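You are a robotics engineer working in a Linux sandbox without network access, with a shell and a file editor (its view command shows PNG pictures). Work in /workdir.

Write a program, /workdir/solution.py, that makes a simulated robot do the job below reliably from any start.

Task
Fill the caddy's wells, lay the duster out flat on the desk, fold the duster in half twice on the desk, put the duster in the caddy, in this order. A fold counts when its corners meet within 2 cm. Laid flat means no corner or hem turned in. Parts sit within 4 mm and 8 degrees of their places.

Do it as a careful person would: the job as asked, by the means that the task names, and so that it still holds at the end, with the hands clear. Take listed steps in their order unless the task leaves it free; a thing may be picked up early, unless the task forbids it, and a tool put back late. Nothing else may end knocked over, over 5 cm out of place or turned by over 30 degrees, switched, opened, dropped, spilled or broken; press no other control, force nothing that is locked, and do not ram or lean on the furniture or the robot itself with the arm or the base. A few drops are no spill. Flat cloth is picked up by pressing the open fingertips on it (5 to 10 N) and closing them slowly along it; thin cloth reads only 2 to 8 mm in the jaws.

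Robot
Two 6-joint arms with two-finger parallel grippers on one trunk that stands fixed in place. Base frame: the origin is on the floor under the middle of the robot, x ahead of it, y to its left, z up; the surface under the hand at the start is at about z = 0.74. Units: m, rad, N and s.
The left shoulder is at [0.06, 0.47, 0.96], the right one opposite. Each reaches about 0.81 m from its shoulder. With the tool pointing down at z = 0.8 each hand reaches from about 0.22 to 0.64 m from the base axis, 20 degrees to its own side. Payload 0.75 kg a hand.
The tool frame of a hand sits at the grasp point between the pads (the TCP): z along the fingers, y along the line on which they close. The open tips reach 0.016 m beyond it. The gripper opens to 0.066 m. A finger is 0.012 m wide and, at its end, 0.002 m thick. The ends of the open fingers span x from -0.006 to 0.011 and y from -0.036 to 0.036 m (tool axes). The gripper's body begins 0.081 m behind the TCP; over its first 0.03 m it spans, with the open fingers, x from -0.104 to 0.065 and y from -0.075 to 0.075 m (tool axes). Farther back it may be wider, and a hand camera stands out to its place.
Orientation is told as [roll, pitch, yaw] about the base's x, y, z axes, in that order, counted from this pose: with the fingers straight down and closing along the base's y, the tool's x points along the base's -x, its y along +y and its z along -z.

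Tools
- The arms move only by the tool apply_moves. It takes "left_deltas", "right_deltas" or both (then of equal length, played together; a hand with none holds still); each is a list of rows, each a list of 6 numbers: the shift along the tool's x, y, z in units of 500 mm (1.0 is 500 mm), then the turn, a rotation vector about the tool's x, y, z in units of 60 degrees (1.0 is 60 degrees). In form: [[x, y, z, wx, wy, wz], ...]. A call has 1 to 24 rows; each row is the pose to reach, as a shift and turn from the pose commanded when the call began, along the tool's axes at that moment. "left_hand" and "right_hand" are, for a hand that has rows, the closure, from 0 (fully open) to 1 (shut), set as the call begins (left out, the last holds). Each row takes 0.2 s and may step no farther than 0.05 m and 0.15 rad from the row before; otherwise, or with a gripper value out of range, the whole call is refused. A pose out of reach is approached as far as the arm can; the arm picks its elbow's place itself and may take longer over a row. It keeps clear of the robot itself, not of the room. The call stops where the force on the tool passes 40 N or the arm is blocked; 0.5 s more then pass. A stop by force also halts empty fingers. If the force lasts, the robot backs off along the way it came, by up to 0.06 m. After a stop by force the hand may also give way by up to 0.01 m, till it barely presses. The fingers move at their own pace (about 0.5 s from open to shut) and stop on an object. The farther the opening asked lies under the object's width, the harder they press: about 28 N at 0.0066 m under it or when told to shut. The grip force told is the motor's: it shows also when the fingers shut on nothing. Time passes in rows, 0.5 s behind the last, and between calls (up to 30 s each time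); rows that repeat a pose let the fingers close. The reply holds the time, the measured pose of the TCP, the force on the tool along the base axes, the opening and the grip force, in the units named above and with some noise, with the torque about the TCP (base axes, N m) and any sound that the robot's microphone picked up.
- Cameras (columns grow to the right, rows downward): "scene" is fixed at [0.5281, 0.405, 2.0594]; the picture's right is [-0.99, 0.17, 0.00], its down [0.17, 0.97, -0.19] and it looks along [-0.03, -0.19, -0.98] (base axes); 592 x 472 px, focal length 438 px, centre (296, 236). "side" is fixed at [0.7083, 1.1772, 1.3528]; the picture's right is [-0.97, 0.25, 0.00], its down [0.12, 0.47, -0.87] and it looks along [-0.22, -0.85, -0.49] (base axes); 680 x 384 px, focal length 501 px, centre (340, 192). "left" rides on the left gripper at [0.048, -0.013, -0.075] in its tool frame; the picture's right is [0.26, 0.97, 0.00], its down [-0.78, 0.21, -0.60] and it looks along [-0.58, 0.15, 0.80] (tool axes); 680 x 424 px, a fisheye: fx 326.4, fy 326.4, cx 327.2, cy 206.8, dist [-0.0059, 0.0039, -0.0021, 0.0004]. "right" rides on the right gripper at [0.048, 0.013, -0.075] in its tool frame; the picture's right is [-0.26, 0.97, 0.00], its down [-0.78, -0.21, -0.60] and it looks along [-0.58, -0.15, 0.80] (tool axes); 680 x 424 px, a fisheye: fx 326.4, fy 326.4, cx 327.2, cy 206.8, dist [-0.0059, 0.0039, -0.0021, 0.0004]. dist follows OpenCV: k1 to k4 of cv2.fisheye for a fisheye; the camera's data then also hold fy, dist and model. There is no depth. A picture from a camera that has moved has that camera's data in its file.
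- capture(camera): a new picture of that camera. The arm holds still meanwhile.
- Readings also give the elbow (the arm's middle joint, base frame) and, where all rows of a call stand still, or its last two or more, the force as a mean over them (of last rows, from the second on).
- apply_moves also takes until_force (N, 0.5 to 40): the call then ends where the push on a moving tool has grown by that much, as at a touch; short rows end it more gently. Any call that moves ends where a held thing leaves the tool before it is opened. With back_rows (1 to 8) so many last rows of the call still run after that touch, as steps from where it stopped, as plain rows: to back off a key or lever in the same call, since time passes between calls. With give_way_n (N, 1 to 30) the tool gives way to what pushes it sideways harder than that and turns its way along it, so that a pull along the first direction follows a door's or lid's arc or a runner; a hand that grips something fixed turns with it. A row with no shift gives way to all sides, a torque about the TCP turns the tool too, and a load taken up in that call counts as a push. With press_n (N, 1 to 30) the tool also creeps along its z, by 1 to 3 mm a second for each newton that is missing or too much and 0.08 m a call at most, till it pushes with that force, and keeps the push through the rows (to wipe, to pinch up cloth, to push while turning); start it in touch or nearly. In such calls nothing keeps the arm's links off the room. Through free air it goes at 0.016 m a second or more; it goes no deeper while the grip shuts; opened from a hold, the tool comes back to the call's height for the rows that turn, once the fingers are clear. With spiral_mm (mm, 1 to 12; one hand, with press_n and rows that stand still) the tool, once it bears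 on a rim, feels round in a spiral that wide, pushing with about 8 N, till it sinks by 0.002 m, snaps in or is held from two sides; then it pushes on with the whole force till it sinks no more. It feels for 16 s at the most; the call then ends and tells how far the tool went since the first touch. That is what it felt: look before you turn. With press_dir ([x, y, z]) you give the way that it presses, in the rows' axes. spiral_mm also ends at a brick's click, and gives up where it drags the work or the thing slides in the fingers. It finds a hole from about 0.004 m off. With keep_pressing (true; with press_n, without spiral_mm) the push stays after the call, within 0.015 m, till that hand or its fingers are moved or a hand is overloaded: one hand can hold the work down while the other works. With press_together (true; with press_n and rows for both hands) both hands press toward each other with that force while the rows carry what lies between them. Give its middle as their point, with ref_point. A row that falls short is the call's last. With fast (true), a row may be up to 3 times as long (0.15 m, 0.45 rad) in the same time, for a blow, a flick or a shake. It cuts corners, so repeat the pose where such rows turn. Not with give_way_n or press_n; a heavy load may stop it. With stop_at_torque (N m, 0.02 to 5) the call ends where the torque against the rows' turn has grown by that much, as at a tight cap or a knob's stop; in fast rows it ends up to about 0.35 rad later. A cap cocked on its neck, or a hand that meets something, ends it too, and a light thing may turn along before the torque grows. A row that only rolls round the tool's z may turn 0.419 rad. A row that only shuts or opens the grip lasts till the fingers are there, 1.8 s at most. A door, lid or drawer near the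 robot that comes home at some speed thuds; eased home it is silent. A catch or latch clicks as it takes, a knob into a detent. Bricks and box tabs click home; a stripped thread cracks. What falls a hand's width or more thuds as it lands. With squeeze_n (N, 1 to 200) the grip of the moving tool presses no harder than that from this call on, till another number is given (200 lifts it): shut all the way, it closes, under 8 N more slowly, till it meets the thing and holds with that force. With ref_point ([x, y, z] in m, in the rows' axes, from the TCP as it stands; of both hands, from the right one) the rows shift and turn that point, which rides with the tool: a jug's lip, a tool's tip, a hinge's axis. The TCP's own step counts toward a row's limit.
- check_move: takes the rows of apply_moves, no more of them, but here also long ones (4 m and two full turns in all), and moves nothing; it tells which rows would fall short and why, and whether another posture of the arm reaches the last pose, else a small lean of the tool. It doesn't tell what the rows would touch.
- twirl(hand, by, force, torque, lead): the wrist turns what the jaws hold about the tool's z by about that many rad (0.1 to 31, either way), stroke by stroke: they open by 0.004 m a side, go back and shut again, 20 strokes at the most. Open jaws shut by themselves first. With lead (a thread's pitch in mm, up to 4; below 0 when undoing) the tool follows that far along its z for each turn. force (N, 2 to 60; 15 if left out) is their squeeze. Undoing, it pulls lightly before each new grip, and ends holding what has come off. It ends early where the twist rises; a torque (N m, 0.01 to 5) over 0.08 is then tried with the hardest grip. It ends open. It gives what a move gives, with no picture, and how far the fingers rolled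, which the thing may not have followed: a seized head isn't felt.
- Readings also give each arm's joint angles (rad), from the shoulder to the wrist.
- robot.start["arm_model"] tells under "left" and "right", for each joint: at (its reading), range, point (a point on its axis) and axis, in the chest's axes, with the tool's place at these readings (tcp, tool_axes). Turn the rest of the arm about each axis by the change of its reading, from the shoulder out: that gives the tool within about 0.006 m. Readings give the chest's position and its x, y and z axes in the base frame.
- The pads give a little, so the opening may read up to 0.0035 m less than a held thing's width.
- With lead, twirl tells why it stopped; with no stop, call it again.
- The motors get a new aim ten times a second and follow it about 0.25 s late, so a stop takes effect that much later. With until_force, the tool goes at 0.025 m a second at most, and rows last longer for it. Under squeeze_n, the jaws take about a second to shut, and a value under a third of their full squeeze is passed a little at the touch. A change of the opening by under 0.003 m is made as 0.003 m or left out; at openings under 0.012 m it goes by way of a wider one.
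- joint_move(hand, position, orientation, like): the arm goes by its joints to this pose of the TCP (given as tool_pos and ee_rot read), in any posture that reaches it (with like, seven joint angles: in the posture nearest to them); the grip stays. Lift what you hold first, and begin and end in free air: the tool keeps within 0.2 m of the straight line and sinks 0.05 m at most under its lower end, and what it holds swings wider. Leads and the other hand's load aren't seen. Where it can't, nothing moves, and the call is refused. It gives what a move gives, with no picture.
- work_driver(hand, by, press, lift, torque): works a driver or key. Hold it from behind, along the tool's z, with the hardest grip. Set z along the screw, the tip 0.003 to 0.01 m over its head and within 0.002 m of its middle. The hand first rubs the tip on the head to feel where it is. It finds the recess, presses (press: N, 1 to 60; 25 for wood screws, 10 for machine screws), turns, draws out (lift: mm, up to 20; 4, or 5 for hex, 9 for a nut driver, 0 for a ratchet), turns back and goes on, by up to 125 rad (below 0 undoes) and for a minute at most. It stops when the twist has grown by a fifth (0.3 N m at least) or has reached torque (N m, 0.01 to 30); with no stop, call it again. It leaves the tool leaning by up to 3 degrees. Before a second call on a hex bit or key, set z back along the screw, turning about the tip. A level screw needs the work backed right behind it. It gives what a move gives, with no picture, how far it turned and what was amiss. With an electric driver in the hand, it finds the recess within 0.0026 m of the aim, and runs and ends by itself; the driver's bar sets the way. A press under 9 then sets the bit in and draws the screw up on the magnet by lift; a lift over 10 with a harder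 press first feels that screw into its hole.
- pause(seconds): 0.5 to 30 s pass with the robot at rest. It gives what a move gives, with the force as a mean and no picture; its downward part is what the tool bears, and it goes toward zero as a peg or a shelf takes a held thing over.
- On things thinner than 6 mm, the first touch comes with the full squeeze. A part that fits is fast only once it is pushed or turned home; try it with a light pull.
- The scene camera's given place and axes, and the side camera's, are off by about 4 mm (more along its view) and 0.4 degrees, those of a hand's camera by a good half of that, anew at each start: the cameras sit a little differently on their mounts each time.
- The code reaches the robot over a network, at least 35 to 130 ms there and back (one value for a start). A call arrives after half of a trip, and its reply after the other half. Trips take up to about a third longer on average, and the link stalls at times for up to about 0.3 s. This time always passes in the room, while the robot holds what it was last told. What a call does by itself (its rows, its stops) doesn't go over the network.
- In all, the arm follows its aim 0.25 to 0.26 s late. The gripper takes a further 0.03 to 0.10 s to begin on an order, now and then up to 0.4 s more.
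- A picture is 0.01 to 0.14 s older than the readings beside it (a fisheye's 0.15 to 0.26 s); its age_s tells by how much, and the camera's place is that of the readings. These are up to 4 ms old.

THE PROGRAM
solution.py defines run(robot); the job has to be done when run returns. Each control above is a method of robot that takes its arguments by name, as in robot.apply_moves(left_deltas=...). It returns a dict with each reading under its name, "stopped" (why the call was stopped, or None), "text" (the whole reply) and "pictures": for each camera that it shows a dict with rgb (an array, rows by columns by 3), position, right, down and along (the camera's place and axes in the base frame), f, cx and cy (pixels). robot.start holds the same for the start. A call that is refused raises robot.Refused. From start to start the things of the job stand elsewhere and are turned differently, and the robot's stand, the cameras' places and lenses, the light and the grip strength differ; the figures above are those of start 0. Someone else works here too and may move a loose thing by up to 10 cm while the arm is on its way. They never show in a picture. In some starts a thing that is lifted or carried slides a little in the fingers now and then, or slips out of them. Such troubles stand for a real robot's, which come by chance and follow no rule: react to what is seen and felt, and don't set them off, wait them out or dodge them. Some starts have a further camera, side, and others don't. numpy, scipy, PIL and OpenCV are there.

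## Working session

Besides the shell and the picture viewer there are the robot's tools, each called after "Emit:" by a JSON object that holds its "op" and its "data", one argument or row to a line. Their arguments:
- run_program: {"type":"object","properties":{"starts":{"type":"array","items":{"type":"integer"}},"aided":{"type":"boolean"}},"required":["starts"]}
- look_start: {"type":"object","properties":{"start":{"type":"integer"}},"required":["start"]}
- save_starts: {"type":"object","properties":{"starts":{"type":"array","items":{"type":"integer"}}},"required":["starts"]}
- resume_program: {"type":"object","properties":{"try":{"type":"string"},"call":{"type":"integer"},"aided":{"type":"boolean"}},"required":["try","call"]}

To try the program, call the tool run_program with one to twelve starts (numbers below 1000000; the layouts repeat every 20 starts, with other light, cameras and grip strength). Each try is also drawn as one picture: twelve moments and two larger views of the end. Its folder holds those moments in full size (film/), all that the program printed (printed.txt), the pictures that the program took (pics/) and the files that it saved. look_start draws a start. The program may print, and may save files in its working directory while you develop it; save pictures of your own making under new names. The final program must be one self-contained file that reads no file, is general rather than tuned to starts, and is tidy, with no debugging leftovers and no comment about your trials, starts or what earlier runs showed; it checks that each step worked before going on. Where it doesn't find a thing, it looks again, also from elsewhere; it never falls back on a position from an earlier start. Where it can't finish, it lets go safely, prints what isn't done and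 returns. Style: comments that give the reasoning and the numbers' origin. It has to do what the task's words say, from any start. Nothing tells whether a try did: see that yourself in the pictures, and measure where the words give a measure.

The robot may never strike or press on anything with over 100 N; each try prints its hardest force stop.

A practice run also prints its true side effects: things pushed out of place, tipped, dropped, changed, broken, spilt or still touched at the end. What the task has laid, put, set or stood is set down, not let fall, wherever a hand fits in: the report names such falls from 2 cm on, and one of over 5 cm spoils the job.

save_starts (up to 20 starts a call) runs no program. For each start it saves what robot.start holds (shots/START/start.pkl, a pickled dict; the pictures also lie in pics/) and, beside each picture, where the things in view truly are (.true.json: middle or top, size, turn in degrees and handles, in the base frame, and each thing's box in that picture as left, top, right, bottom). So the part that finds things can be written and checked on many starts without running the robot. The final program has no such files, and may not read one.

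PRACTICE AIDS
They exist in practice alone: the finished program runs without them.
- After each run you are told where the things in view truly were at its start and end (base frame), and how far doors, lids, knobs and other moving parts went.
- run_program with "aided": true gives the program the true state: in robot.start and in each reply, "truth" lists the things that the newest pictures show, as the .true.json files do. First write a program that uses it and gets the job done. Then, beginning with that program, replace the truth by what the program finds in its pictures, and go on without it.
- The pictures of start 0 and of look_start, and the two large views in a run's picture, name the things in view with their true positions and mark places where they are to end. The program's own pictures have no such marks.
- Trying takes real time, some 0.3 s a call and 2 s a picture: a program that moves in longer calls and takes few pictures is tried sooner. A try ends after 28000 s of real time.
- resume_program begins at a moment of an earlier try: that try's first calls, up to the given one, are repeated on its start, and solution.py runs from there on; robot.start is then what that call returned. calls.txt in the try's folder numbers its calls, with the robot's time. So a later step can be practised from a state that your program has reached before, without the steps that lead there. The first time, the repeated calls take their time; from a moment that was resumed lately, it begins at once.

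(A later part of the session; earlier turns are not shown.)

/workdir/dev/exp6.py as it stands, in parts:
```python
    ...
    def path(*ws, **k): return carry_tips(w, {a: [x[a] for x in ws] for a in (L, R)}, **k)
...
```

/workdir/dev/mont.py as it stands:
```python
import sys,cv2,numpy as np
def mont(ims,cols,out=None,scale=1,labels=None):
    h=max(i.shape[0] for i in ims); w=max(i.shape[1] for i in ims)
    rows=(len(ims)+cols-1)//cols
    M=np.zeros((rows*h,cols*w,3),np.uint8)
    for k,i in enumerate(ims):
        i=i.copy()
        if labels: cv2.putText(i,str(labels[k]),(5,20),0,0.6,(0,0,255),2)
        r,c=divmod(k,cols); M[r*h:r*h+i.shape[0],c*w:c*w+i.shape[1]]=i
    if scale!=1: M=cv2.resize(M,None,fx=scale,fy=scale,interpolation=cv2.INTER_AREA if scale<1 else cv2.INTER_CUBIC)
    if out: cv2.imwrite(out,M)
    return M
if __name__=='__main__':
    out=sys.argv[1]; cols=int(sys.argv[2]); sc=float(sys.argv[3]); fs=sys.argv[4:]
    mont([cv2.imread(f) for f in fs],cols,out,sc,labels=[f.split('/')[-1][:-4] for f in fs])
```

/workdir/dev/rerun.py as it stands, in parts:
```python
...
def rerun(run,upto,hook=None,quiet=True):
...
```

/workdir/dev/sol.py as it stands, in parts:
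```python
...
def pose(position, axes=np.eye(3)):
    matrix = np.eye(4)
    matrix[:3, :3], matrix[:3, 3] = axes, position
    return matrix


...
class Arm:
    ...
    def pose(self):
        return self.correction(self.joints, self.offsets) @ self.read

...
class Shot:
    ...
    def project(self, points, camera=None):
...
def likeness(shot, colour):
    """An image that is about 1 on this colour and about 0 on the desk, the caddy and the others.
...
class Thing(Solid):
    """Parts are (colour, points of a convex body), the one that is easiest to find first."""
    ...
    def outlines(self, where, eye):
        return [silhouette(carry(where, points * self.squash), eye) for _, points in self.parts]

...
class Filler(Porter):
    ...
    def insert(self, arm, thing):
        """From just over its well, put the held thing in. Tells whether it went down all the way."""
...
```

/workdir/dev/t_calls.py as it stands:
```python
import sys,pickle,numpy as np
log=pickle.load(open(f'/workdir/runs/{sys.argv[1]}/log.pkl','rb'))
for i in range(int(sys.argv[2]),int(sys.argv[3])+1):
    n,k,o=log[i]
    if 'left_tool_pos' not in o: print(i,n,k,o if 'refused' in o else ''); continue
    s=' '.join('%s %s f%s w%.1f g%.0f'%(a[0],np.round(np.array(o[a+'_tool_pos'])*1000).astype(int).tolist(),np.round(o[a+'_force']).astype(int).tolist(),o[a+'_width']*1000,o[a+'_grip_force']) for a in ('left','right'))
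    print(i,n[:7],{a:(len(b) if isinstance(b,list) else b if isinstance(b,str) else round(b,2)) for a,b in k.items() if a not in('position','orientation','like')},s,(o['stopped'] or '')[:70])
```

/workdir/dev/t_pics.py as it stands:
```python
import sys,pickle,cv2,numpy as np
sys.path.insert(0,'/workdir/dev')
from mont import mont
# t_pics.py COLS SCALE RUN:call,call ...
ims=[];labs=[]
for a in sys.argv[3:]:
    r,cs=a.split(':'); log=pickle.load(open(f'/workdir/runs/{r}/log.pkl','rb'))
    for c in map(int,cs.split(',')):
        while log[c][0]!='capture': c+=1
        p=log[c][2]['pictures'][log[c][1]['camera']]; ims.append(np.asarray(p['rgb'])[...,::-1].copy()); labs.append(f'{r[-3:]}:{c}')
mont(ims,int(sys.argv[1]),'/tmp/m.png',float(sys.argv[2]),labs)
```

View /tmp/m.png

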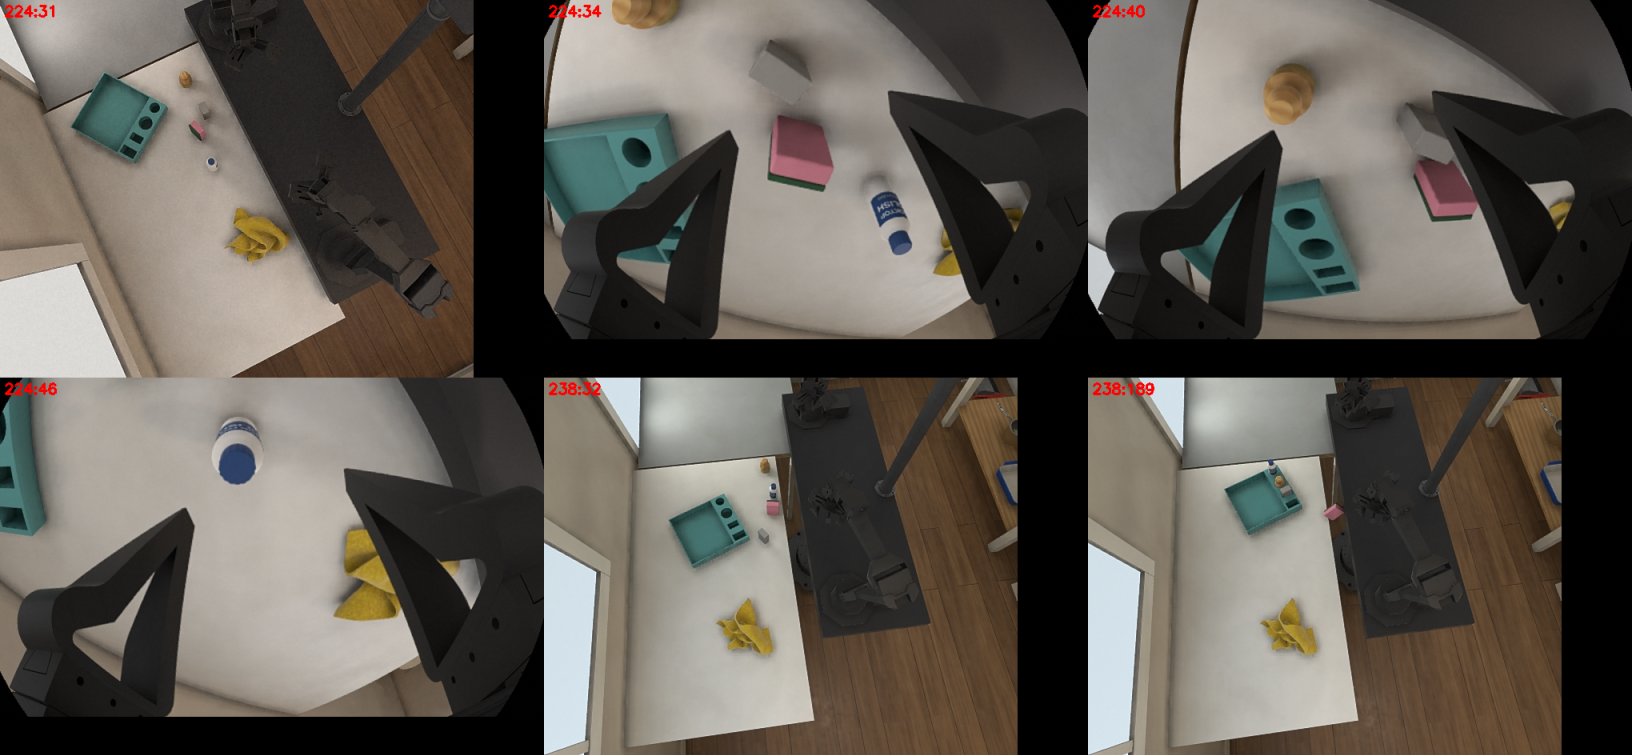

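```bash
cd /workdir; python3 - <<'E'
import pickle,numpy as np
log=pickle.load(open('/workdir/runs/028_start238/log.pkl','rb'))
last={}
for i,(n,k,o) in enumerate(log[:215]):
    for t in o.get('truth',[]):
        if 'centre' in t and t['name'] in('dry sponge','pumice block'):
            c=np.array(t['centre'])
            if t['name'] not in last or np.abs(c-last[t['name']]).max()>.004: print(i,t['name'],c,t.get('tilt'),t['yaw']); last[t['name']]=c
E
python3 dev/t_calls.py 028_start238 137 157 | cut -c1-200
cat > /tmp/a.py <<'E'
import sys; sys.path.insert(0,'/workdir/dev')
from rerun import *
import cv2
from mont import mont
ims=[]
def hook(m,r):
    se=m.Thing.search
    def search(s,shot,point,floor,*a):
        o=se(s,shot,point,floor,*a)
        if s.name.startswith('pum'):
            print(r.i,point,o[0][:3,3],'%.2f'%o[1],file=sys.stderr)
            im=cv2.cvtColor(np.uint8(m.likeness(shot,'grey')*170),cv2.COLOR_GRAY2BGR)
            for p in shot.project(s.outlines(o[0],shot.pose[:3,3])[0][0]): cv2.circle(im,tuple(np.int32(np.clip(p,-999,9999)).tolist()),1,(0,0,255),-1)
            u,v=np.int32(shot.project(np.array([.275,-.234,.775])))
            if 90<u<590 and 0<v<400: v=np.clip(v,90,330); ims.extend([cv2.resize(x[v-90:v+90,u-90:u+90],None,fx=2,fy=2) for x in (im,np.uint8(np.clip(shot.colour*200,0,255))[...,::-1])])
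        return o
    m.Thing.search=search
rerun('028_start224',130,hook)
mont(ims[:12],4,'/tmp/m.png')
E
python3 /tmp/a.py
```

```text
0 pumice block [0.354 0.134 0.775] 0 35.0
0 dry sponge [0.296 0.003 0.782] 0 -100.0
67 pumice block [0.346 0.146 0.775] 0 21.0
67 dry sponge [0.221 0.025 0.771] 37 -102.0
148 pumice block [ 0.288 -0.207  0.842] 1 90.0
149 pumice block [ 0.289 -0.208  0.793] 0 90.0
151 pumice block [ 0.286 -0.209  0.78 ] 0 89.0
152 pumice block [ 0.286 -0.21   0.775] 0 89.0
169 pumice block [ 0.426 -0.093  0.827] 0 112.0
171 pumice block [ 0.427 -0.092  0.831] 1 113.0
172 pumice block [ 0.428 -0.092  0.821] 0 113.0
174 pumice block [ 0.426 -0.091  0.831] 0 113.0
175 pumice block [ 0.427 -0.089  0.82 ] 0 113.0
177 pumice block [ 0.427 -0.091  0.832] 0 113.0
178 pumice block [ 0.427 -0.091  0.82 ] 0 113.0
180 pumice block [ 0.427 -0.091  0.805] 0 113.0
181 pumice block [ 0.426 -0.092  0.78 ] 0 113.0
202 pumice block [ 0.415 -0.092  0.78 ] 0 111.0
137 capture {'camera': 'scene'} 
138 apply_m {'left_deltas': 1, 'left_hand': 0.0} l [128, 230, 1081] f[-1, -2, 1] w66.0 g0 r [132, -228, 1081] f[2, 7, 3] w49.6 g0 
139 joint_m {'hand': 'left'} l [391, 157, 927] f[-14, 6, 0] w66.0 g0 r [132, -228, 1081] f[1, 4, 1] w49.6 g0 
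140 apply_m {'left_deltas': 5} l [392, 157, 832] f[2, -2, 4] w66.0 g0 r [132, -228, 1081] f[0, 3, 0] w49.6 g0 
141 capture {'camera': 'left'} 
142 apply_m {'left_deltas': 3} l [390, 160, 831] f[-14, 9, 3] w66.0 g0 r [132, -228, 1081] f[2, 4, 0] w49.6 g0 
143 apply_m {'left_deltas': 5} l [347, 144, 793] f[14, -8, -7] w66.0 g0 r [132, -229, 1081] f[1, 2, 0] w49.6 g0 
144 apply_m {'left_deltas': 2} l [345, 143, 793] f[3, 0, -6] w66.0 g0 r [132, -229, 1081] f[0, 3, 1] w49.6 g0 
145 capture {'camera': 'left'} 
146 apply_m {'left_deltas': 2} l [344, 143, 794] f[12, -8, -8] w66.0 g0 r [132, -229, 1081] f[1, 3, 1] w49.6 g0 
147 apply_m {'squeeze_n': 200, 'left_deltas': 2, 'left_hand': 1.0} l [344, 143, 794] f[8, -6, -1] w44.9 g28 r [132, -229, 1081] f[0, 2, 0] w49.6 g0 
148 apply_m {'left_deltas': 24} l [285, -212, 866] f[3, -4, 3] w44.9 g28 r [132, -229, 1082] f[0, 2, 0] w49.6 g0 
149 apply_m {'left_deltas': 4} l [286, -212, 817] f[-2, 5, 4] w44.9 g28 r [131, -229, 1082] f[0, 2, 0] w49.6 g0 
150 capture {'camera': 'left'} 
151 apply_m {'left_deltas': 2} l [283, -212, 804] f[-7, 16, 5] w44.9 g28 r [131, -229, 1082] f[1, 2, 0] w49.6 g0 
152 apply_m {'left_deltas': 3} l [283, -213, 799] f[-7, 16, 8] w44.9 g28 r [131, -229, 1082] f[0, 3, 0] w49.6 g0 
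153 apply_m {'left_deltas': 2, 'left_hand': 0.13} l [285, -214, 798] f[-8, 16, 5] w57.1 g0 r [131, -229, 1082] f[-1, 2, 0] w49.6 g0 
154 apply_m {'left_deltas': 3} l [283, -214, 858] f[3, -6, -6] w57.1 g0 r [131, -229, 1082] f[0, 2, -1] w49.6 g0 
155 apply_m {'left_deltas': 4} l [282, -215, 991] f[-8, 16, -4] w57.1 g0 r [131, -229, 1082] f[0, 1, -1] w49.6 g0 
156 joint_m {'hand': 'left'} l [129, 226, 1080] f[3, -10, 5] w57.1 g0 r [131, -229, 1082] f[1, 1, 0] w49.6 g0 
157 capture {'camera': 'scene'} 34 [ 0.274 -0.208  0.775] [ 0.267 -0.24   0.74 ] 0.42
37 [ 0.274 -0.208  0.775] [ 0.277 -0.235  0.74 ] 0.58
40 [ 0.255 -0.331  0.775] [ 0.292 -0.393  0.753] 0.37
43 [ 0.255 -0.331  0.775] [ 0.26  -0.348  0.74 ] 0.27
46 [ 0.337 -0.006  0.775] [ 0.348 -0.029  0.74 ] 0.57
49 [ 0.337 -0.006  0.775] [ 0.343 -0.026  0.74 ] 0.45
52 [ 0.823 -0.255  0.775] [ 0.786 -0.225  0.74 ] 0.23
58 [ 0.331 -0.076  0.775] [ 0.334 -0.041  0.74 ] 0.43
61 [ 0.331 -0.076  0.775] [ 0.342 -0.044  0.74 ] 0.22
64 [ 0.291 -0.25   0.775] [ 0.271 -0.243  0.74 ] 0.50
67 [ 0.291 -0.25   0.775] [ 0.275 -0.245  0.74 ] 0.33
75 [ 0.346 -0.057  0.775] [ 0.342 -0.044  0.74 ] 0.45
78 [ 0.346 -0.057  0.775] [ 0.323 -0.059  0.74 ] 0.18
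81 [ 0.371 -0.025  0.775] [ 0.343 -0.026  0.74 ] 0.60
84 [ 0.371 -0.025  0.775] [ 0.342 -0.018  0.74 ] 0.43
92 [0.459 0.564 0.775] [0.471 0.591 0.74 ] 0.00
101 [0.344 0.001 0.775] [ 0.344 -0.022  0.74 ] 0.45
104 [0.344 0.001 0.775] [ 0.354 -0.03   0.74 ] 0.32
107 [ 0.273 -0.184  0.775] [ 0.288 -0.201  0.74 ] 0.33
110 [ 0.273 -0.184  0.775] [ 0.299 -0.186  0.74 ] 0.35
119 [ 0.52  -0.151  0.775] [ 0.518 -0.205  0.763] 0.35
122 [ 0.52  -0.151  0.775] [ 0.552 -0.175  0.74 ] 0.33
125 [0.807 0.251 0.775] [0.806 0.192 0.762] 0.33
128 [0.807 0.251 0.775] [0.824 0.243 0.753] 0.32
```

View /tmp/m.png

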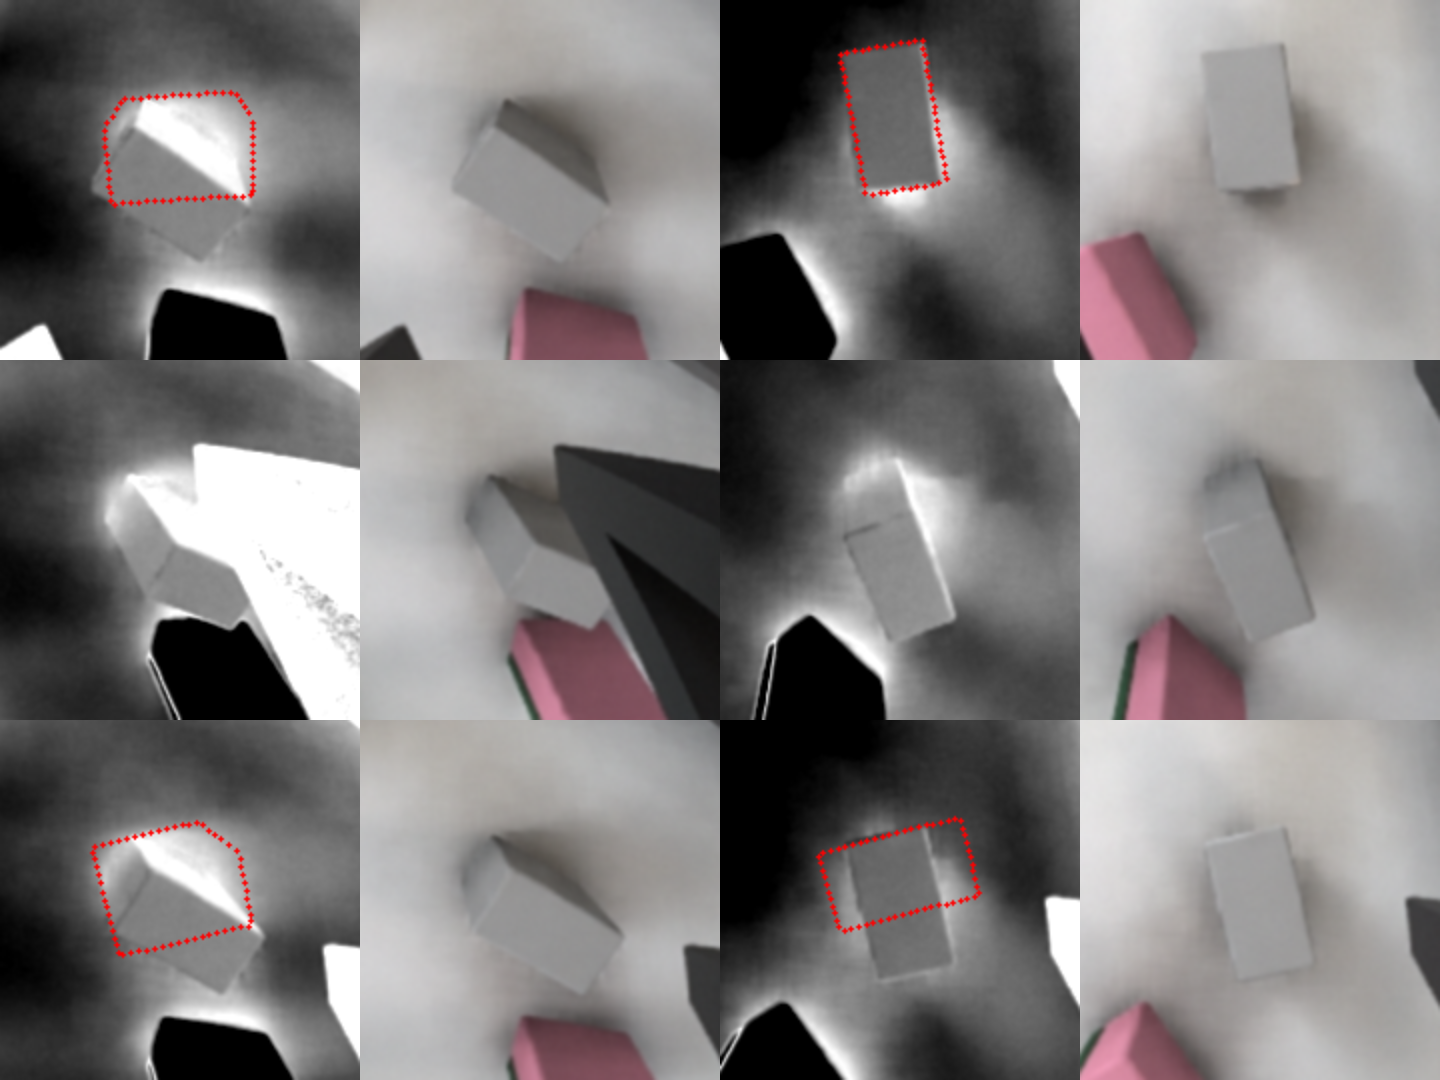

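```bash
cd /workdir; python3 dev/t_calls.py 028_start238 41 70 | cut -c1-170;  python3 dev/t_pics.py 3 0.8 028_start238:35,38,44,48,53,63
```

```text
41 capture {'camera': 'right'} 
42 joint_m {'hand': 'right'} l [129, 230, 1078] f[1, -5, 1] w66.0 g0 r [279, -88, 932] f[7, 11, 0] w66.0 g0 
43 apply_m {'right_deltas': 2} l [129, 230, 1078] f[2, -5, 1] w66.0 g0 r [278, -90, 932] f[4, 6, -1] w66.0 g0 
44 capture {'camera': 'right'} 
45 apply_m {'left_deltas': 1, 'left_hand': 0.52} l [129, 230, 1078] f[2, -3, -1] w32.0 g0 r [278, -90, 932] f[4, 6, -2] w66.0 g0 
46 joint_m {'hand': 'left'} l [538, 172, 933] f[-12, 9, -1] w32.0 g0 r [278, -91, 932] f[4, 6, -2] w66.0 g0 
47 apply_m {'left_deltas': 5} l [538, 171, 828] f[2, -2, 4] w32.0 g0 r [278, -91, 933] f[4, 5, -2] w66.0 g0 
48 capture {'camera': 'left'} 
49 apply_m {'left_deltas': 2} l [536, 170, 803] f[3, -3, 4] w32.0 g0 r [278, -91, 933] f[4, 5, -2] w66.0 g0 
50 apply_m {'left_deltas': 3} l [535, 170, 777] f[-11, 9, 5] w32.0 g0 r [278, -91, 933] f[3, 4, -2] w66.0 g0 
51 apply_m {'squeeze_n': 200, 'left_deltas': 2, 'left_hand': 1.0} l [536, 170, 776] f[-7, 5, 6] w3.7 g28 r [278, -91, 933] f[3, 4, -2] w66.0 g0 
52 apply_m {'left_deltas': 3} l [533, 151, 777] f[-12, 16, 4] w3.7 g28 r [278, -91, 934] f[4, 4, -2] w66.0 g0 
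53 capture {'camera': 'scene'} 
54 apply_m {'left_deltas': 4} l [519, 124, 777] f[-10, 16, 3] w3.7 g28 r [278, -91, 934] f[3, 5, -2] w66.0 g0 
55 capture {'camera': 'scene'} 
56 apply_m {'left_deltas': 4} l [507, 96, 777] f[-10, 16, 2] w3.7 g28 r [278, -91, 934] f[3, 4, -2] w66.0 g0 
57 capture {'camera': 'scene'} 
58 apply_m {'left_deltas': 4} l [500, 71, 777] f[-12, 20, 3] w3.7 g28 r [278, -91, 934] f[2, 5, -2] w66.0 g0 
59 capture {'camera': 'scene'} 
60 apply_m {'left_deltas': 4} l [489, 44, 777] f[-7, 14, 3] w3.7 g28 r [278, -91, 934] f[4, 4, -3] w66.0 g0 
61 capture {'camera': 'scene'} 
62 apply_m {'left_deltas': 4} l [480, 17, 777] f[-14, 25, 4] w3.7 g28 r [278, -91, 934] f[3, 3, -2] w66.0 g0 
63 capture {'camera': 'scene'} 
64 apply_m {'left_deltas': 1, 'left_hand': 0.52} l [474, 11, 777] f[-7, 11, 2] w32.0 g0 r [278, -91, 935] f[2, 4, -2] w66.0 g0 
65 apply_m {'left_deltas': 3} l [475, 10, 820] f[0, -1, -5] w32.0 g0 r [278, -91, 935] f[2, 4, -1] w66.0 g0 
66 apply_m {'left_deltas': 5} l [475, 10, 821] f[4, -7, -6] w32.0 g0 r [278, -91, 935] f[2, 4, -1] w66.0 g0 
67 joint_m {'hand': 'left'} l [131, 227, 1079] f[2, -8, 5] w32.0 g0 r [278, -91, 935] f[3, 4, -2] w66.0 g0 
68 apply_m {'right_deltas': 2} l [130, 227, 1080] f[2, -7, 3] w32.0 g0 r [278, -93, 999] f[0, 1, -5] w66.0 g0 
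69 joint_m {'hand': 'right'} l [130, 227, 1080] f[4, -7, 1] w32.0 g0 r [132, -228, 1080] f[3, 8, 4] w66.0 g0 
70 capture {'camera': 'scene'} 
```

View /tmp/m.png

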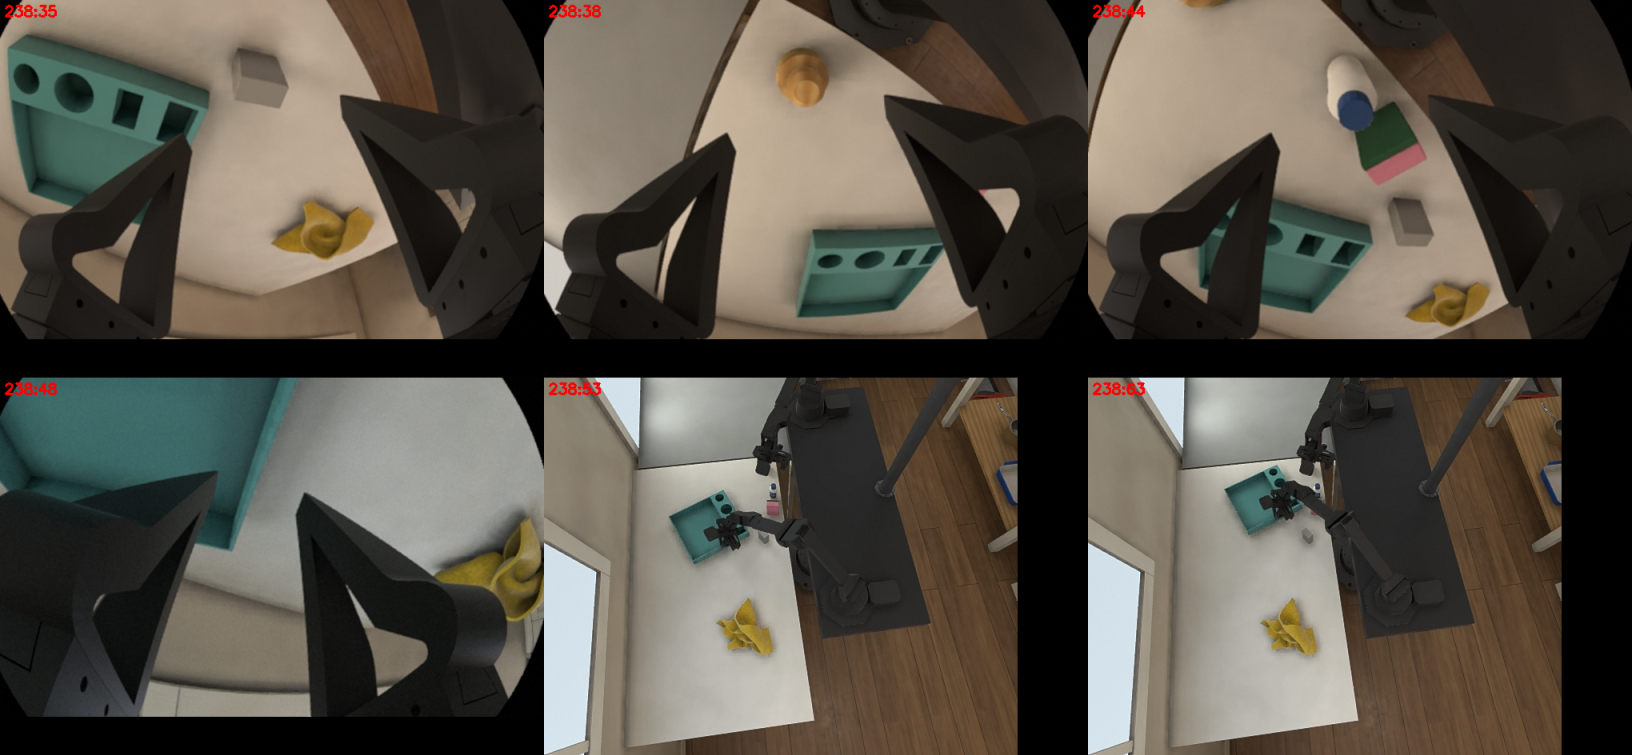

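```bash
cd /workdir; python3 - <<'E'
import pickle,numpy as np,glob,re,collections
log=pickle.load(open('/workdir/runs/028_start238/log.pkl','rb'))
for i in (65,66): print(log[i][2]['text'][:900].replace('\n',' | ')); print({k:v for k,v in log[i][2].items() if k not in('pictures','truth','text') and not k.startswith(('left_','right_','chest'))}); print(np.round(log[i][1]['left_deltas'],2))
E
cat > /tmp/c.py <<'E'
import pickle,numpy as np,glob,re,collections
C=collections.Counter(); ex={}
for f in sorted(glob.glob('/workdir/runs/0[23][089]_*/log.pkl')):
    if '/020' in f: continue
    log=pickle.load(open(f,'rb')); last=None
    for i,(n,k,o) in enumerate(log):
        if 'text' in o and n in('apply_moves','joint_move'):
            for l in o['text'].split('\n'):
                if not re.match(r'(t|left_|right_|chest|truth|pictures)',l):
                    key=re.sub(r'[-0-9.]+','#',l)[:150]; C[key]+=1; ex.setdefault(key,(f[14:26],i))
        if n=='joint_move' and last and last[k['hand']+'_tool_pos'][2]<.9: print('LOW SWING',f[14:26],i,k['hand'],last[k['hand']+'_tool_pos'],np.round(k['position'],2))
        if 'left_tool_pos' in o: last=o
for k,v in C.most_common(30): print(v,k,ex[k])
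E
python3 /tmp/c.py
```

```text
t: 66.1 | left_tool_pos: [0.4747, 0.0105, 0.8203] | left_ee_rot: [0.003, -0.504, 0.307] | left_force: [0.2, -0.6, -5.4] | left_ft_torque: [-0.22, -0.19, -0.15] | left_width: 0.032 | left_grip_force: 0.0 | left_joint angles: [0.988, 1.07, 0.0, 0.689, -0.506, 1.278, 1.419] | left_elbow: [0.2209, 0.2259, 1.052] | left hand out of reach, approached as far as the arm can: row 3 (row 3: the arm would meet the other arm; short by 0.02 m and 0.0 rad) | right_tool_pos: [0.2777, -0.091, 0.9348] | right_ee_rot: [0.073, 0.007, 1.084] | right_force: [2.1, 3.6, -0.9] | right_ft_torque: [0.11, -0.01, -0.01] | right_width: 0.066 | right_grip_force: 0.1 | right_joint angles: [1.016, 0.33, 0.0, 1.548, 0.077, 1.278, -0.091] | right_elbow: [0.141, -0.3398, 1.2249] | left joints allow a turn about the tool's z of: [4.363, -1.571] | chest position: [0.0, 0.0001, 0.96] | chest axes: [[1.0, 0.0, 0.0], [0.0, 1.0, 0.0], [0.0, 0.0, 1.0]]
{'stopped': None, 't': 66.1, 'left hand out of reach, approached as far as the arm can': 'row 3 (row 3: the arm would meet the other arm; short by 0.02 m and 0.0 rad)', "left joints allow a turn about the tool's z of": [4.363, -1.571]}
[[-0.03 -0.01 -0.05  0.02 -0.01 -0.01]
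 [-0.06 -0.01 -0.1   0.03 -0.01 -0.03]
 [-0.09 -0.01 -0.16  0.03 -0.01 -0.03]]
t: 66.9 | left_tool_pos: [0.4748, 0.0102, 0.821] | left_ee_rot: [0.001, -0.504, 0.309] | left_force: [4.4, -6.9, -5.5] | left_ft_torque: [-0.14, -0.13, -0.09] | left_width: 0.032 | left_grip_force: 0.1 | left_joint angles: [0.988, 1.07, 0.0, 0.688, -0.506, 1.278, 1.419] | left_elbow: [0.2209, 0.2259, 1.052] | left hand out of reach, approached as far as the arm can: row 1 (row 1: the arm would meet the other arm; short by 0.012 m and 0.017 rad) | right_tool_pos: [0.2777, -0.091, 0.9349] | right_ee_rot: [0.073, 0.007, 1.084] | right_force: [2.4, 3.6, -1.1] | right_ft_torque: [0.04, 0.0, 0.0] | right_width: 0.066 | right_grip_force: 0.1 | right_joint angles: [1.016, 0.328, 0.0, 1.548, 0.077, 1.278, -0.091] | right_elbow: [0.141, -0.3398, 1.2249] | left joints allow a turn about the tool's z of: [4.363, -1.571] | chest position: [0.0, 0.0001, 0.96] | chest axes: [[1.0, 0.0, 0.0], [0.0, 1.0, 0.0], [0.0, 0.0, 1.0]]
{'stopped': None, 't': 66.9, 'left hand out of reach, approached as far as the arm can': 'row 1 (row 1: the arm would meet the other arm; short by 0.012 m and 0.017 rad)', "left joints allow a turn about the tool's z of": [4.363, -1.571]}
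[[-0.01  0.01 -0.02 -0.01  0.01  0.01]
 [-0.04  0.03 -0.09 -0.01  0.01  0.01]
 [-0.07  0.03 -0.16 -0.    0.    0.  ]
 [-0.1   0.04 -0.22 -0.    0.    0.  ]
 [-0.13  0.05 -0.29 -0.   -0.    0.  ]]
LOW SWING 028_start236 360 right [0.4552, -0.0034, 0.895] [ 0.13 -0.24  1.09]
LOW SWING 028_start238 67 left [0.4748, 0.0102, 0.821] [0.13 0.23 1.09]
LOW SWING 029_start277 159 left [0.2997, 0.2366, 0.8609] [0.13 0.23 1.08]
LOW SWING 029_start280 123 left [0.2979, 0.2404, 0.7811] [0.13 0.23 1.09]
LOW SWING 029_start280 125 right [0.2968, -0.0317, 0.7859] [ 0.13 -0.23  1.09]
LOW SWING 030_start300 347 left [0.2959, 0.2478, 0.7634] [0.13 0.23 1.09]
LOW SWING 030_start300 823 left [0.2971, 0.2484, 0.7638] [0.13 0.23 1.09]
LOW SWING 030_start302 332 left [0.297, 0.238, 0.7625] [0.13 0.24 1.09]
LOW SWING 030_start302 669 left [0.2948, 0.2626, 0.7671] [0.13 0.24 1.08]
LOW SWING 030_start302 671 right [0.2983, 0.0069, 0.7656] [ 0.12 -0.23  1.09]
LOW SWING 030_start302 978 right [0.2839, -0.0212, 0.7927] [ 0.12 -0.23  1.09]
LOW SWING 030_start305 270 right [0.2953, -0.0103, 0.7933] [ 0.13 -0.24  1.09]
LOW SWING 030_start305 477 left [0.2964, 0.2308, 0.7573] [0.13 0.23 1.09]
LOW SWING 030_start305 917 right [0.2959, -0.0191, 0.7874] [ 0.13 -0.24  1.09]
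LOW SWING 030_start306 364 right [0.2911, -0.0134, 0.7908] [ 0.13 -0.23  1.09]
LOW SWING 030_start306 522 right [0.5855, -0.003, 0.7688] [ 0.13 -0.24  1.09]
LOW SWING 030_start307 704 left [0.296, 0.2398, 0.7727] [0.13 0.24 1.09]
LOW SWING 030_start307 1158 left [0.2972, 0.2483, 0.7622] [0.13 0.24 1.08]
LOW SWING 030_start307 1160 right [0.3057, 0.0011, 0.7672] [ 0.14 -0.24  1.09]
LOW SWING 030_start308 365 left [0.2918, 0.2513, 0.7688] [0.13 0.23 1.09]
LOW SWING 030_start308 367 right [0.3015, -0.0234, 0.7659] [ 0.13 -0.24  1.09]
LOW SWING 030_start308 529 right [0.2991, -0.0111, 0.7756] [ 0.13 -0.24  1.09]
LOW SWING 030_start308 930 left [0.2932, 0.2528, 0.774] [0.12 0.23 1.09]
LOW SWING 030_start308 932 right [0.2991, -0.0275, 0.7816] [ 0.13 -0.24  1.09]
LOW SWING 030_start313 354 left [0.3124, 0.2479, 0.7627] [0.13 0.24 1.09]
LOW SWING 030_start313 356 right [0.3015, 0.0214, 0.7672] [ 0.14 -0.23  1.09]
LOW SWING 030_start313 486 right [0.2939, -0.0096, 0.7981] [ 0.14 -0.23  1.09]
LOW SWING 030_start313 568 right [0.2845, 0.019, 0.796] [ 0.14 -0.23  1.09]
LOW SWING 030_start315 420 left [0.2946, 0.2426, 0.7643] [0.13 0.23 1.09]
LOW SWING 030_start315 422 right [0.2919, -0.0327, 0.7545] [ 0.12 -0.23  1.09]
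LOW SWING 030_start315 622 left [0.2938, 0.2456, 0.7666] [0.13 0.23 1.09]
LOW SWING 030_start315 624 right [0.2911, -0.0307, 0.7716] [ 0.12 -0.23  1.09]
LOW SWING 030_start315 925 right [0.2863, -0.02, 0.784] [ 0.12 -0.23  1.09]
LOW SWING 030_start317 391 left [0.2951, 0.24, 0.7613] [0.13 0.23 1.09]
LOW SWING 030_start317 568 left [0.2983, 0.2239, 0.7633] [0.13 0.24 1.09]
7414 right joints allow a turn about the tool's z of: [#, #] ('028_start220', 6)
5955 left joints allow a turn about the tool's z of: [#, #] ('028_start220', 19)
3721 stops so far: #, the hardest at # N ('028_start222', 234)
45 left hand out of reach, approached as far as the arm can: row # (row #: the arm would meet the robot's body; short by # m and # rad) ('029_start277', 157)
27 right hand out of reach, approached as far as the arm can: row # (row #: the arm would meet the robot's body; short by # m and # rad) ('029_start280', 124)
10 stopped in row # (right hand): the force on the tool passed its limit at # N (the readings are from after the stop); the commanded pose is now the mea ('028_start222', 234)
7 stopped in row # (right hand): the force on the tool passed its limit at # N (the readings are from after the stop) (hand on the other arm); the comma ('029_start260', 96)
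7 stopped in row # (left hand): the force on the tool passed its limit at # N (the readings are from after the stop); the commanded pose is now the meas ('030_start300', 822)
6 stopped in row # (left hand): the force on the tool passed its limit at # N (the readings are from after the stop) (hand on the other arm); the comman ('029_start249', 94)
4 right hand out of reach, approached as far as the arm can: row # (row #: the arm can't take that pose from this posture; short by # m and # rad) ('028_start236', 355)
3 stopped in row # (left hand): the held thing left the tool; the commanded pose is now the measured one ('028_start230', 417)
2 stopped in row # (right hand): the held thing left the tool; the commanded pose is now the measured one ('028_start234', 84)
2 right hand out of reach, approached as far as the arm can: row # (row #: joint # at its end (# is at the shoulder); short by # m and # rad) ('028_start236', 357)
2 left hand out of reach, approached as far as the arm can: row # (row #: the arm would meet the other arm; short by # m and # rad) ('028_start238', 65)
1 stopped in row # (left hand): the force on the tool passed its limit at # N (the readings are from after the stop) (hand on the robot's body); the com ('030_start300', 346)
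```

```bash
cd /workdir; cat > dev/t_short.py <<'E'
import pickle,numpy as np,glob,re,sys
for f in sorted(sum((glob.glob(f'/workdir/runs/{r}*/log.pkl') for r in sys.argv[1:]),[])):
    log=pickle.load(open(f,'rb')); out=[]; last=None
    for i,(n,k,o) in enumerate(log):
        if 'refused' in o: out.append(f'{i} REFUSED {n} '+o['refused'][:60])
        if n=='joint_move' and last and last[k['hand']+'_tool_pos'][2]<.9: out.append(f'{i} LOW')
        if 'left_tool_pos' in o: last=o
        if 'text' not in o or n=='capture': continue
        P=lambda a:'%s(%d,%d,%d)'%(a[0],*np.array(o[a+'_tool_pos'])*1000)
        for a in('left','right'):
            s=o.get(a+' hand out of reach, approached as far as the arm can')
            if s: out.append(f'{i} {P(a)} '+re.sub(r"the arm would meet the |the arm |short by |row ",'',s.split('(')[1])[:44])
        if o.get('stopped') and 'force' in o['stopped']: out.append(f"{i} {n[:5]} FORCE {P('left')}{P('right')} "+' '.join(re.findall(r'\((left|right) hand\)',o['stopped'])+re.findall(r'at ([0-9.]+) N',o['text'])[:1]+re.findall(r'\((hand on[^)]*|arm on[^)]*|[a-z]* on [^)]*)\)',o['text'])[:1]))
    if out: print(f.split('/')[3],' | '.join(out))
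E
python3 dev/t_short.py 028 029 030 | cut -c1-1000
```

```text
028_start222 234 apply FORCE l(587,256,760)r(578,-3,769) right 40
028_start236 355 r(414,-7,827) 9: can't take that pose from this posture; 0 | 357 r(454,-3,893) 3: joint 4 at its end  | 360 LOW
028_start238 65 l(474,10,820) 3: other arm; 0.02 m and 0.0 rad) | 66 l(474,10,821) 1: other arm; 0.012 m and 0.017 rad) | 67 LOW | 347 r(626,-145,772) 1: can't take that pose from this posture; 0
029_start249 94 apply FORCE l(331,246,763)r(334,12,769) left 45 hand on the other arm
029_start260 96 apply FORCE l(318,216,774)r(323,-7,757) right 40 hand on the other arm
029_start269 80 apply FORCE l(363,274,761)r(334,52,762) right 40 hand on the other arm
029_start277 157 l(294,235,774) 2: robot's body; 0.019 m and 0.0 rad) | 158 apply FORCE l(299,236,860)r(291,5,809) left 40 hand on the other arm | 159 LOW
029_start280 121 l(296,245,779) 2: robot's body; 0.019 m and 0.0 rad) | 122 l(297,240,781) 1: robot's body; 0.031 m and 0.087 rad) | 123 LOW | 124 r(296,-31,785) 1: robot's body; 0.014 m and 0.017 rad) | 125 LOW
030_start300 343 l(297,247,771) 7: robot's body; 0.007 m and 0.0 rad) | 345 l(295,249,769) 1: robot's body; 0.03 m and 0.017 rad) | 345 r(296,-33,762) 1: robot's body; 0.017 m and 0.017 rad) | 346 apply FORCE l(295,247,763)r(296,-33,763) left 47 hand on the robot's body | 347 LOW | 821 l(296,251,763) 1: robot's body; 0.016 m and 0.017 rad) | 821 r(296,-30,767) 1: robot's body; 0.009 m and 0.017 rad) | 822 l(297,248,763) 2: robot's body; 0.016 m and 0.052 rad) | 822 apply FORCE l(297,248,763)r(296,-30,767) left 56 | 823 LOW
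030_start301 169 apply FORCE l(128,233,1079)r(316,-227,856) right 43
030_start302 232 apply FORCE l(581,258,767)r(573,0,768) right 40 | 330 l(298,238,764) 1: robot's body; 0.022 m and 0.017 rad) | 330 r(295,-21,766) 1: robot's body; 0.013 m and 0.017 rad) | 331 l(297,238,762) 2: robot's body; 0.02 m and 0.052 rad) | 331 apply FORCE l(297,238,762)r(294,-22,766) left 48 | 332 LOW | 413 apply FORCE l(471,131,786)r(310,11,761) right 48 hand on the other arm | 494 apply FORCE l(317,163,782)r(366,-20,760) left 48 hand on the other arm | 495 apply FORCE l(316,162,783)r(366,-21,760) left 48 hand on the other arm | 562 apply FORCE l(315,170,776)r(371,-25,761) right 48 hand on the other arm | 564 apply FORCE l(316,170,777)r(372,-25,760) left 48 hand on the other arm | 588 apply FORCE l(256,248,1077)r(237,15,1083) right 48 | 667 r(298,7,765) 1: robot's body; 0.035 m and 0.035 rad) | 668 l(294,262,767) 1: robot's body; 0.024 m and 0.07 rad) | 669 LOW | 670 r(298,6,765) 1: robot's body; 0.022 m and 0.035 rad) | 671 REFUSED joint_move it found no way there; nothing m
030_start303 379 l(296,241,780) 6: robot's body; 0.006 m and 0.0 rad) | 381 l(296,241,780) 1: robot's body; 0.039 m and 0.017 rad) | 453 apply FORCE l(129,233,1080)r(386,-28,791) right 40
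030_start305 63 r(432,-423,776) 1: can't take that pose from this posture; 0 | 266 l(294,256,781) 2: robot's body; 0.008 m and 0.0 rad) | 269 r(295,-10,793) 1: robot's body; 0.019 m and 0.017 rad) | 270 LOW | 475 l(293,239,762) 1: robot's body; 0.015 m and 0.017 rad) | 476 apply FORCE l(296,230,757)r(299,-28,783) left 54 | 477 LOW | 670 l(295,242,778) 6: robot's body; 0.003 m and 0.0 rad) | 672 l(294,244,778) 1: robot's body; 0.035 m and 0.035 rad) | 911 l(296,236,782) 6: robot's body; 0.008 m and 0.0 rad) | 913 l(294,239,781) 1: robot's body; 0.018 m and 0.017 rad) | 916 r(295,-19,787) 1: robot's body; 0.036 m and 0.07 rad) | 917 LOW
030_start306 360 l(294,257,780) 2: robot's body; 0.012 m and 0.0 rad) | 363 r(291,-13,790) 1: robot's body; 0.02 m and 0.017 rad) | 364 LOW | 518 r(590,5,787) 2: joint 4 at its end  | 521 apply FORCE l(131,230,1078)r(585,-3,768) right 40 | 522 LOW | 565 l(296,243,786) 6: robot's body; 0.014 m and 0.0 rad) | 733 apply FORCE l(325,225,757)r(360,0,764) right 40 hand on the other arm | 734 apply FORCE l(327,224,758)r(360,0,765) right 40 hand on the other arm | 812 l(296,247,786) 5: robot's body; 0.004 m and 0.0 rad) | 896 r(542,-446,775) 1: can't take that pose from this posture; 0
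030_start307 702 l(295,244,771) 1: robot's body; 0.005 m and 0.0 rad) | 703 l(296,239,772) 1: robot's body; 0.031 m and 0.105 rad) | 704 LOW | 950 l(296,238,778) 6: robot's body; 0.006 m and 0.0 rad) | 952 l(295,240,778) 1: robot's body; 0.037 m and 0.035 rad) | 1156 l(296,248,762) 1: robot's body; 0.025 m and 0.017 rad) | 1156 r(299,-23,768) 1: robot's body; 0.028 m and 0.017 rad) | 1157 l(297,248,762) 2: robot's body; 0.005 m and 0.017 rad) | 1157 apply FORCE l(297,248,762)r(299,-23,768) left 54 | 1158 LOW | 1159 r(305,1,767) 1: robot's body; 0.007 m and 0.017 rad) | 1160 LOW
030_start308 363 l(292,251,768) 1: robot's body; 0.009 m and 0.017 rad) | 364 l(291,251,768) 1: robot's body; 0.044 m and 0.122 rad) | 365 LOW | 366 r(301,-23,765) 2: robot's body; 0.038 m and 0.017 rad) | 367 LOW | 525 r(299,-10,774) 2: robot's body; 0.018 m and 0.0 rad) | 528 r(299,-11,775) 1: robot's body; 0.039 m and 0.07 rad) | 529 LOW | 928 l(292,255,773) 2: robot's body; 0.021 m and 0.0 rad) | 928 r(299,-26,781) 2: robot's body; 0.012 m and 0.0 rad) | 929 l(293,252,774) 1: robot's body; 0.037 m and 0.105 rad) | 930 LOW | 931 r(299,-27,781) 1: robot's body; 0.033 m and 0.052 rad) | 932 LOW
030_start313 251 apply FORCE l(291,256,759)r(310,-20,759) left 40 | 352 r(298,8,768) 1: robot's body; 0.019 m and 0.017 rad) | 353 apply FORCE l(312,247,762)r(298,8,768) left 48 | 354 LOW | 355 r(301,21,767) 1: robot's body; 0.016 m and 0.035 rad) | 356 LOW | 482 l(296,234,782) 2: robot's body; 0.014 m and 0.0 rad) | 485 r(293,-9,798) 1: robot's body; 0.007 m and 0.017 rad) | 486 LOW | 536 apply FORCE l(586,259,772)r(575,-1,770) right 48 | 564 r(285,19,795) 2: robot's body; 0.006 m and 0.0 rad) | 567 r(284,19,796) 1: robot's body; 0.022 m and 0.052 rad) | 568 LOW
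030_start315 416 l(295,241,771) 7: robot's body; 0.013 m and 0.0 rad) | 418 l(294,243,770) 1: robot's body; 0.034 m and 0.017 rad) | 418 r(292,-37,760) 1: robot's body; 0.015 m and 0.017 rad) | 419 l(294,242,764) 1: robot's body; 0.02 m and 0.052 rad) | 420 LOW | 421 r(291,-32,754) 1: robot's body; 0.013 m and 0.017 rad) | 421 apply FORCE l(132,228,1075)r(291,-32,754) right 40 | 422 LOW | 620 l(294,245,766) 1: robot's body; 0.007 m and 0.017 rad) | 621 l(293,245,766) 1: robot's body; 0.043 m and 0.122 rad) | 622 LOW | 623 r(291,-30,771) 1: robot's body; 0.035 m and 0.07 rad) | 624 LOW | 921 l(294,254,774) 2: robot's body; 0.018 m and 0.0 rad) | 924 r(286,-20,784) 1: robot's body; 0.019 m and 0.035 rad) | 925 LOW
030_start317 389 l(294,244,765) 1: robot's body; 0.014 m and 0.017 rad) | 390 l(295,240,761) 2: robot's body; 0.021 m and 0.052 rad) | 390 apply FORCE l(295,240,761)r(302,-33,774) left 46 | 391 LOW | 564 l(296,248,776) 6: robot's body; 0.004 m and 0.0 rad) | 566 l(293,249,780) 1: robot's body; 0.027 m and 0.017 rad) | 567 l(298,223,763) 2: robot's body; 0.014 m and 0.035 rad) | 568 LOW | 982 l(296,237,793) 5: robot's body; 0.011 m and 0.0 rad)
030_start319 373 apply FORCE l(122,235,1084)r(383,-35,783) right 40
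```

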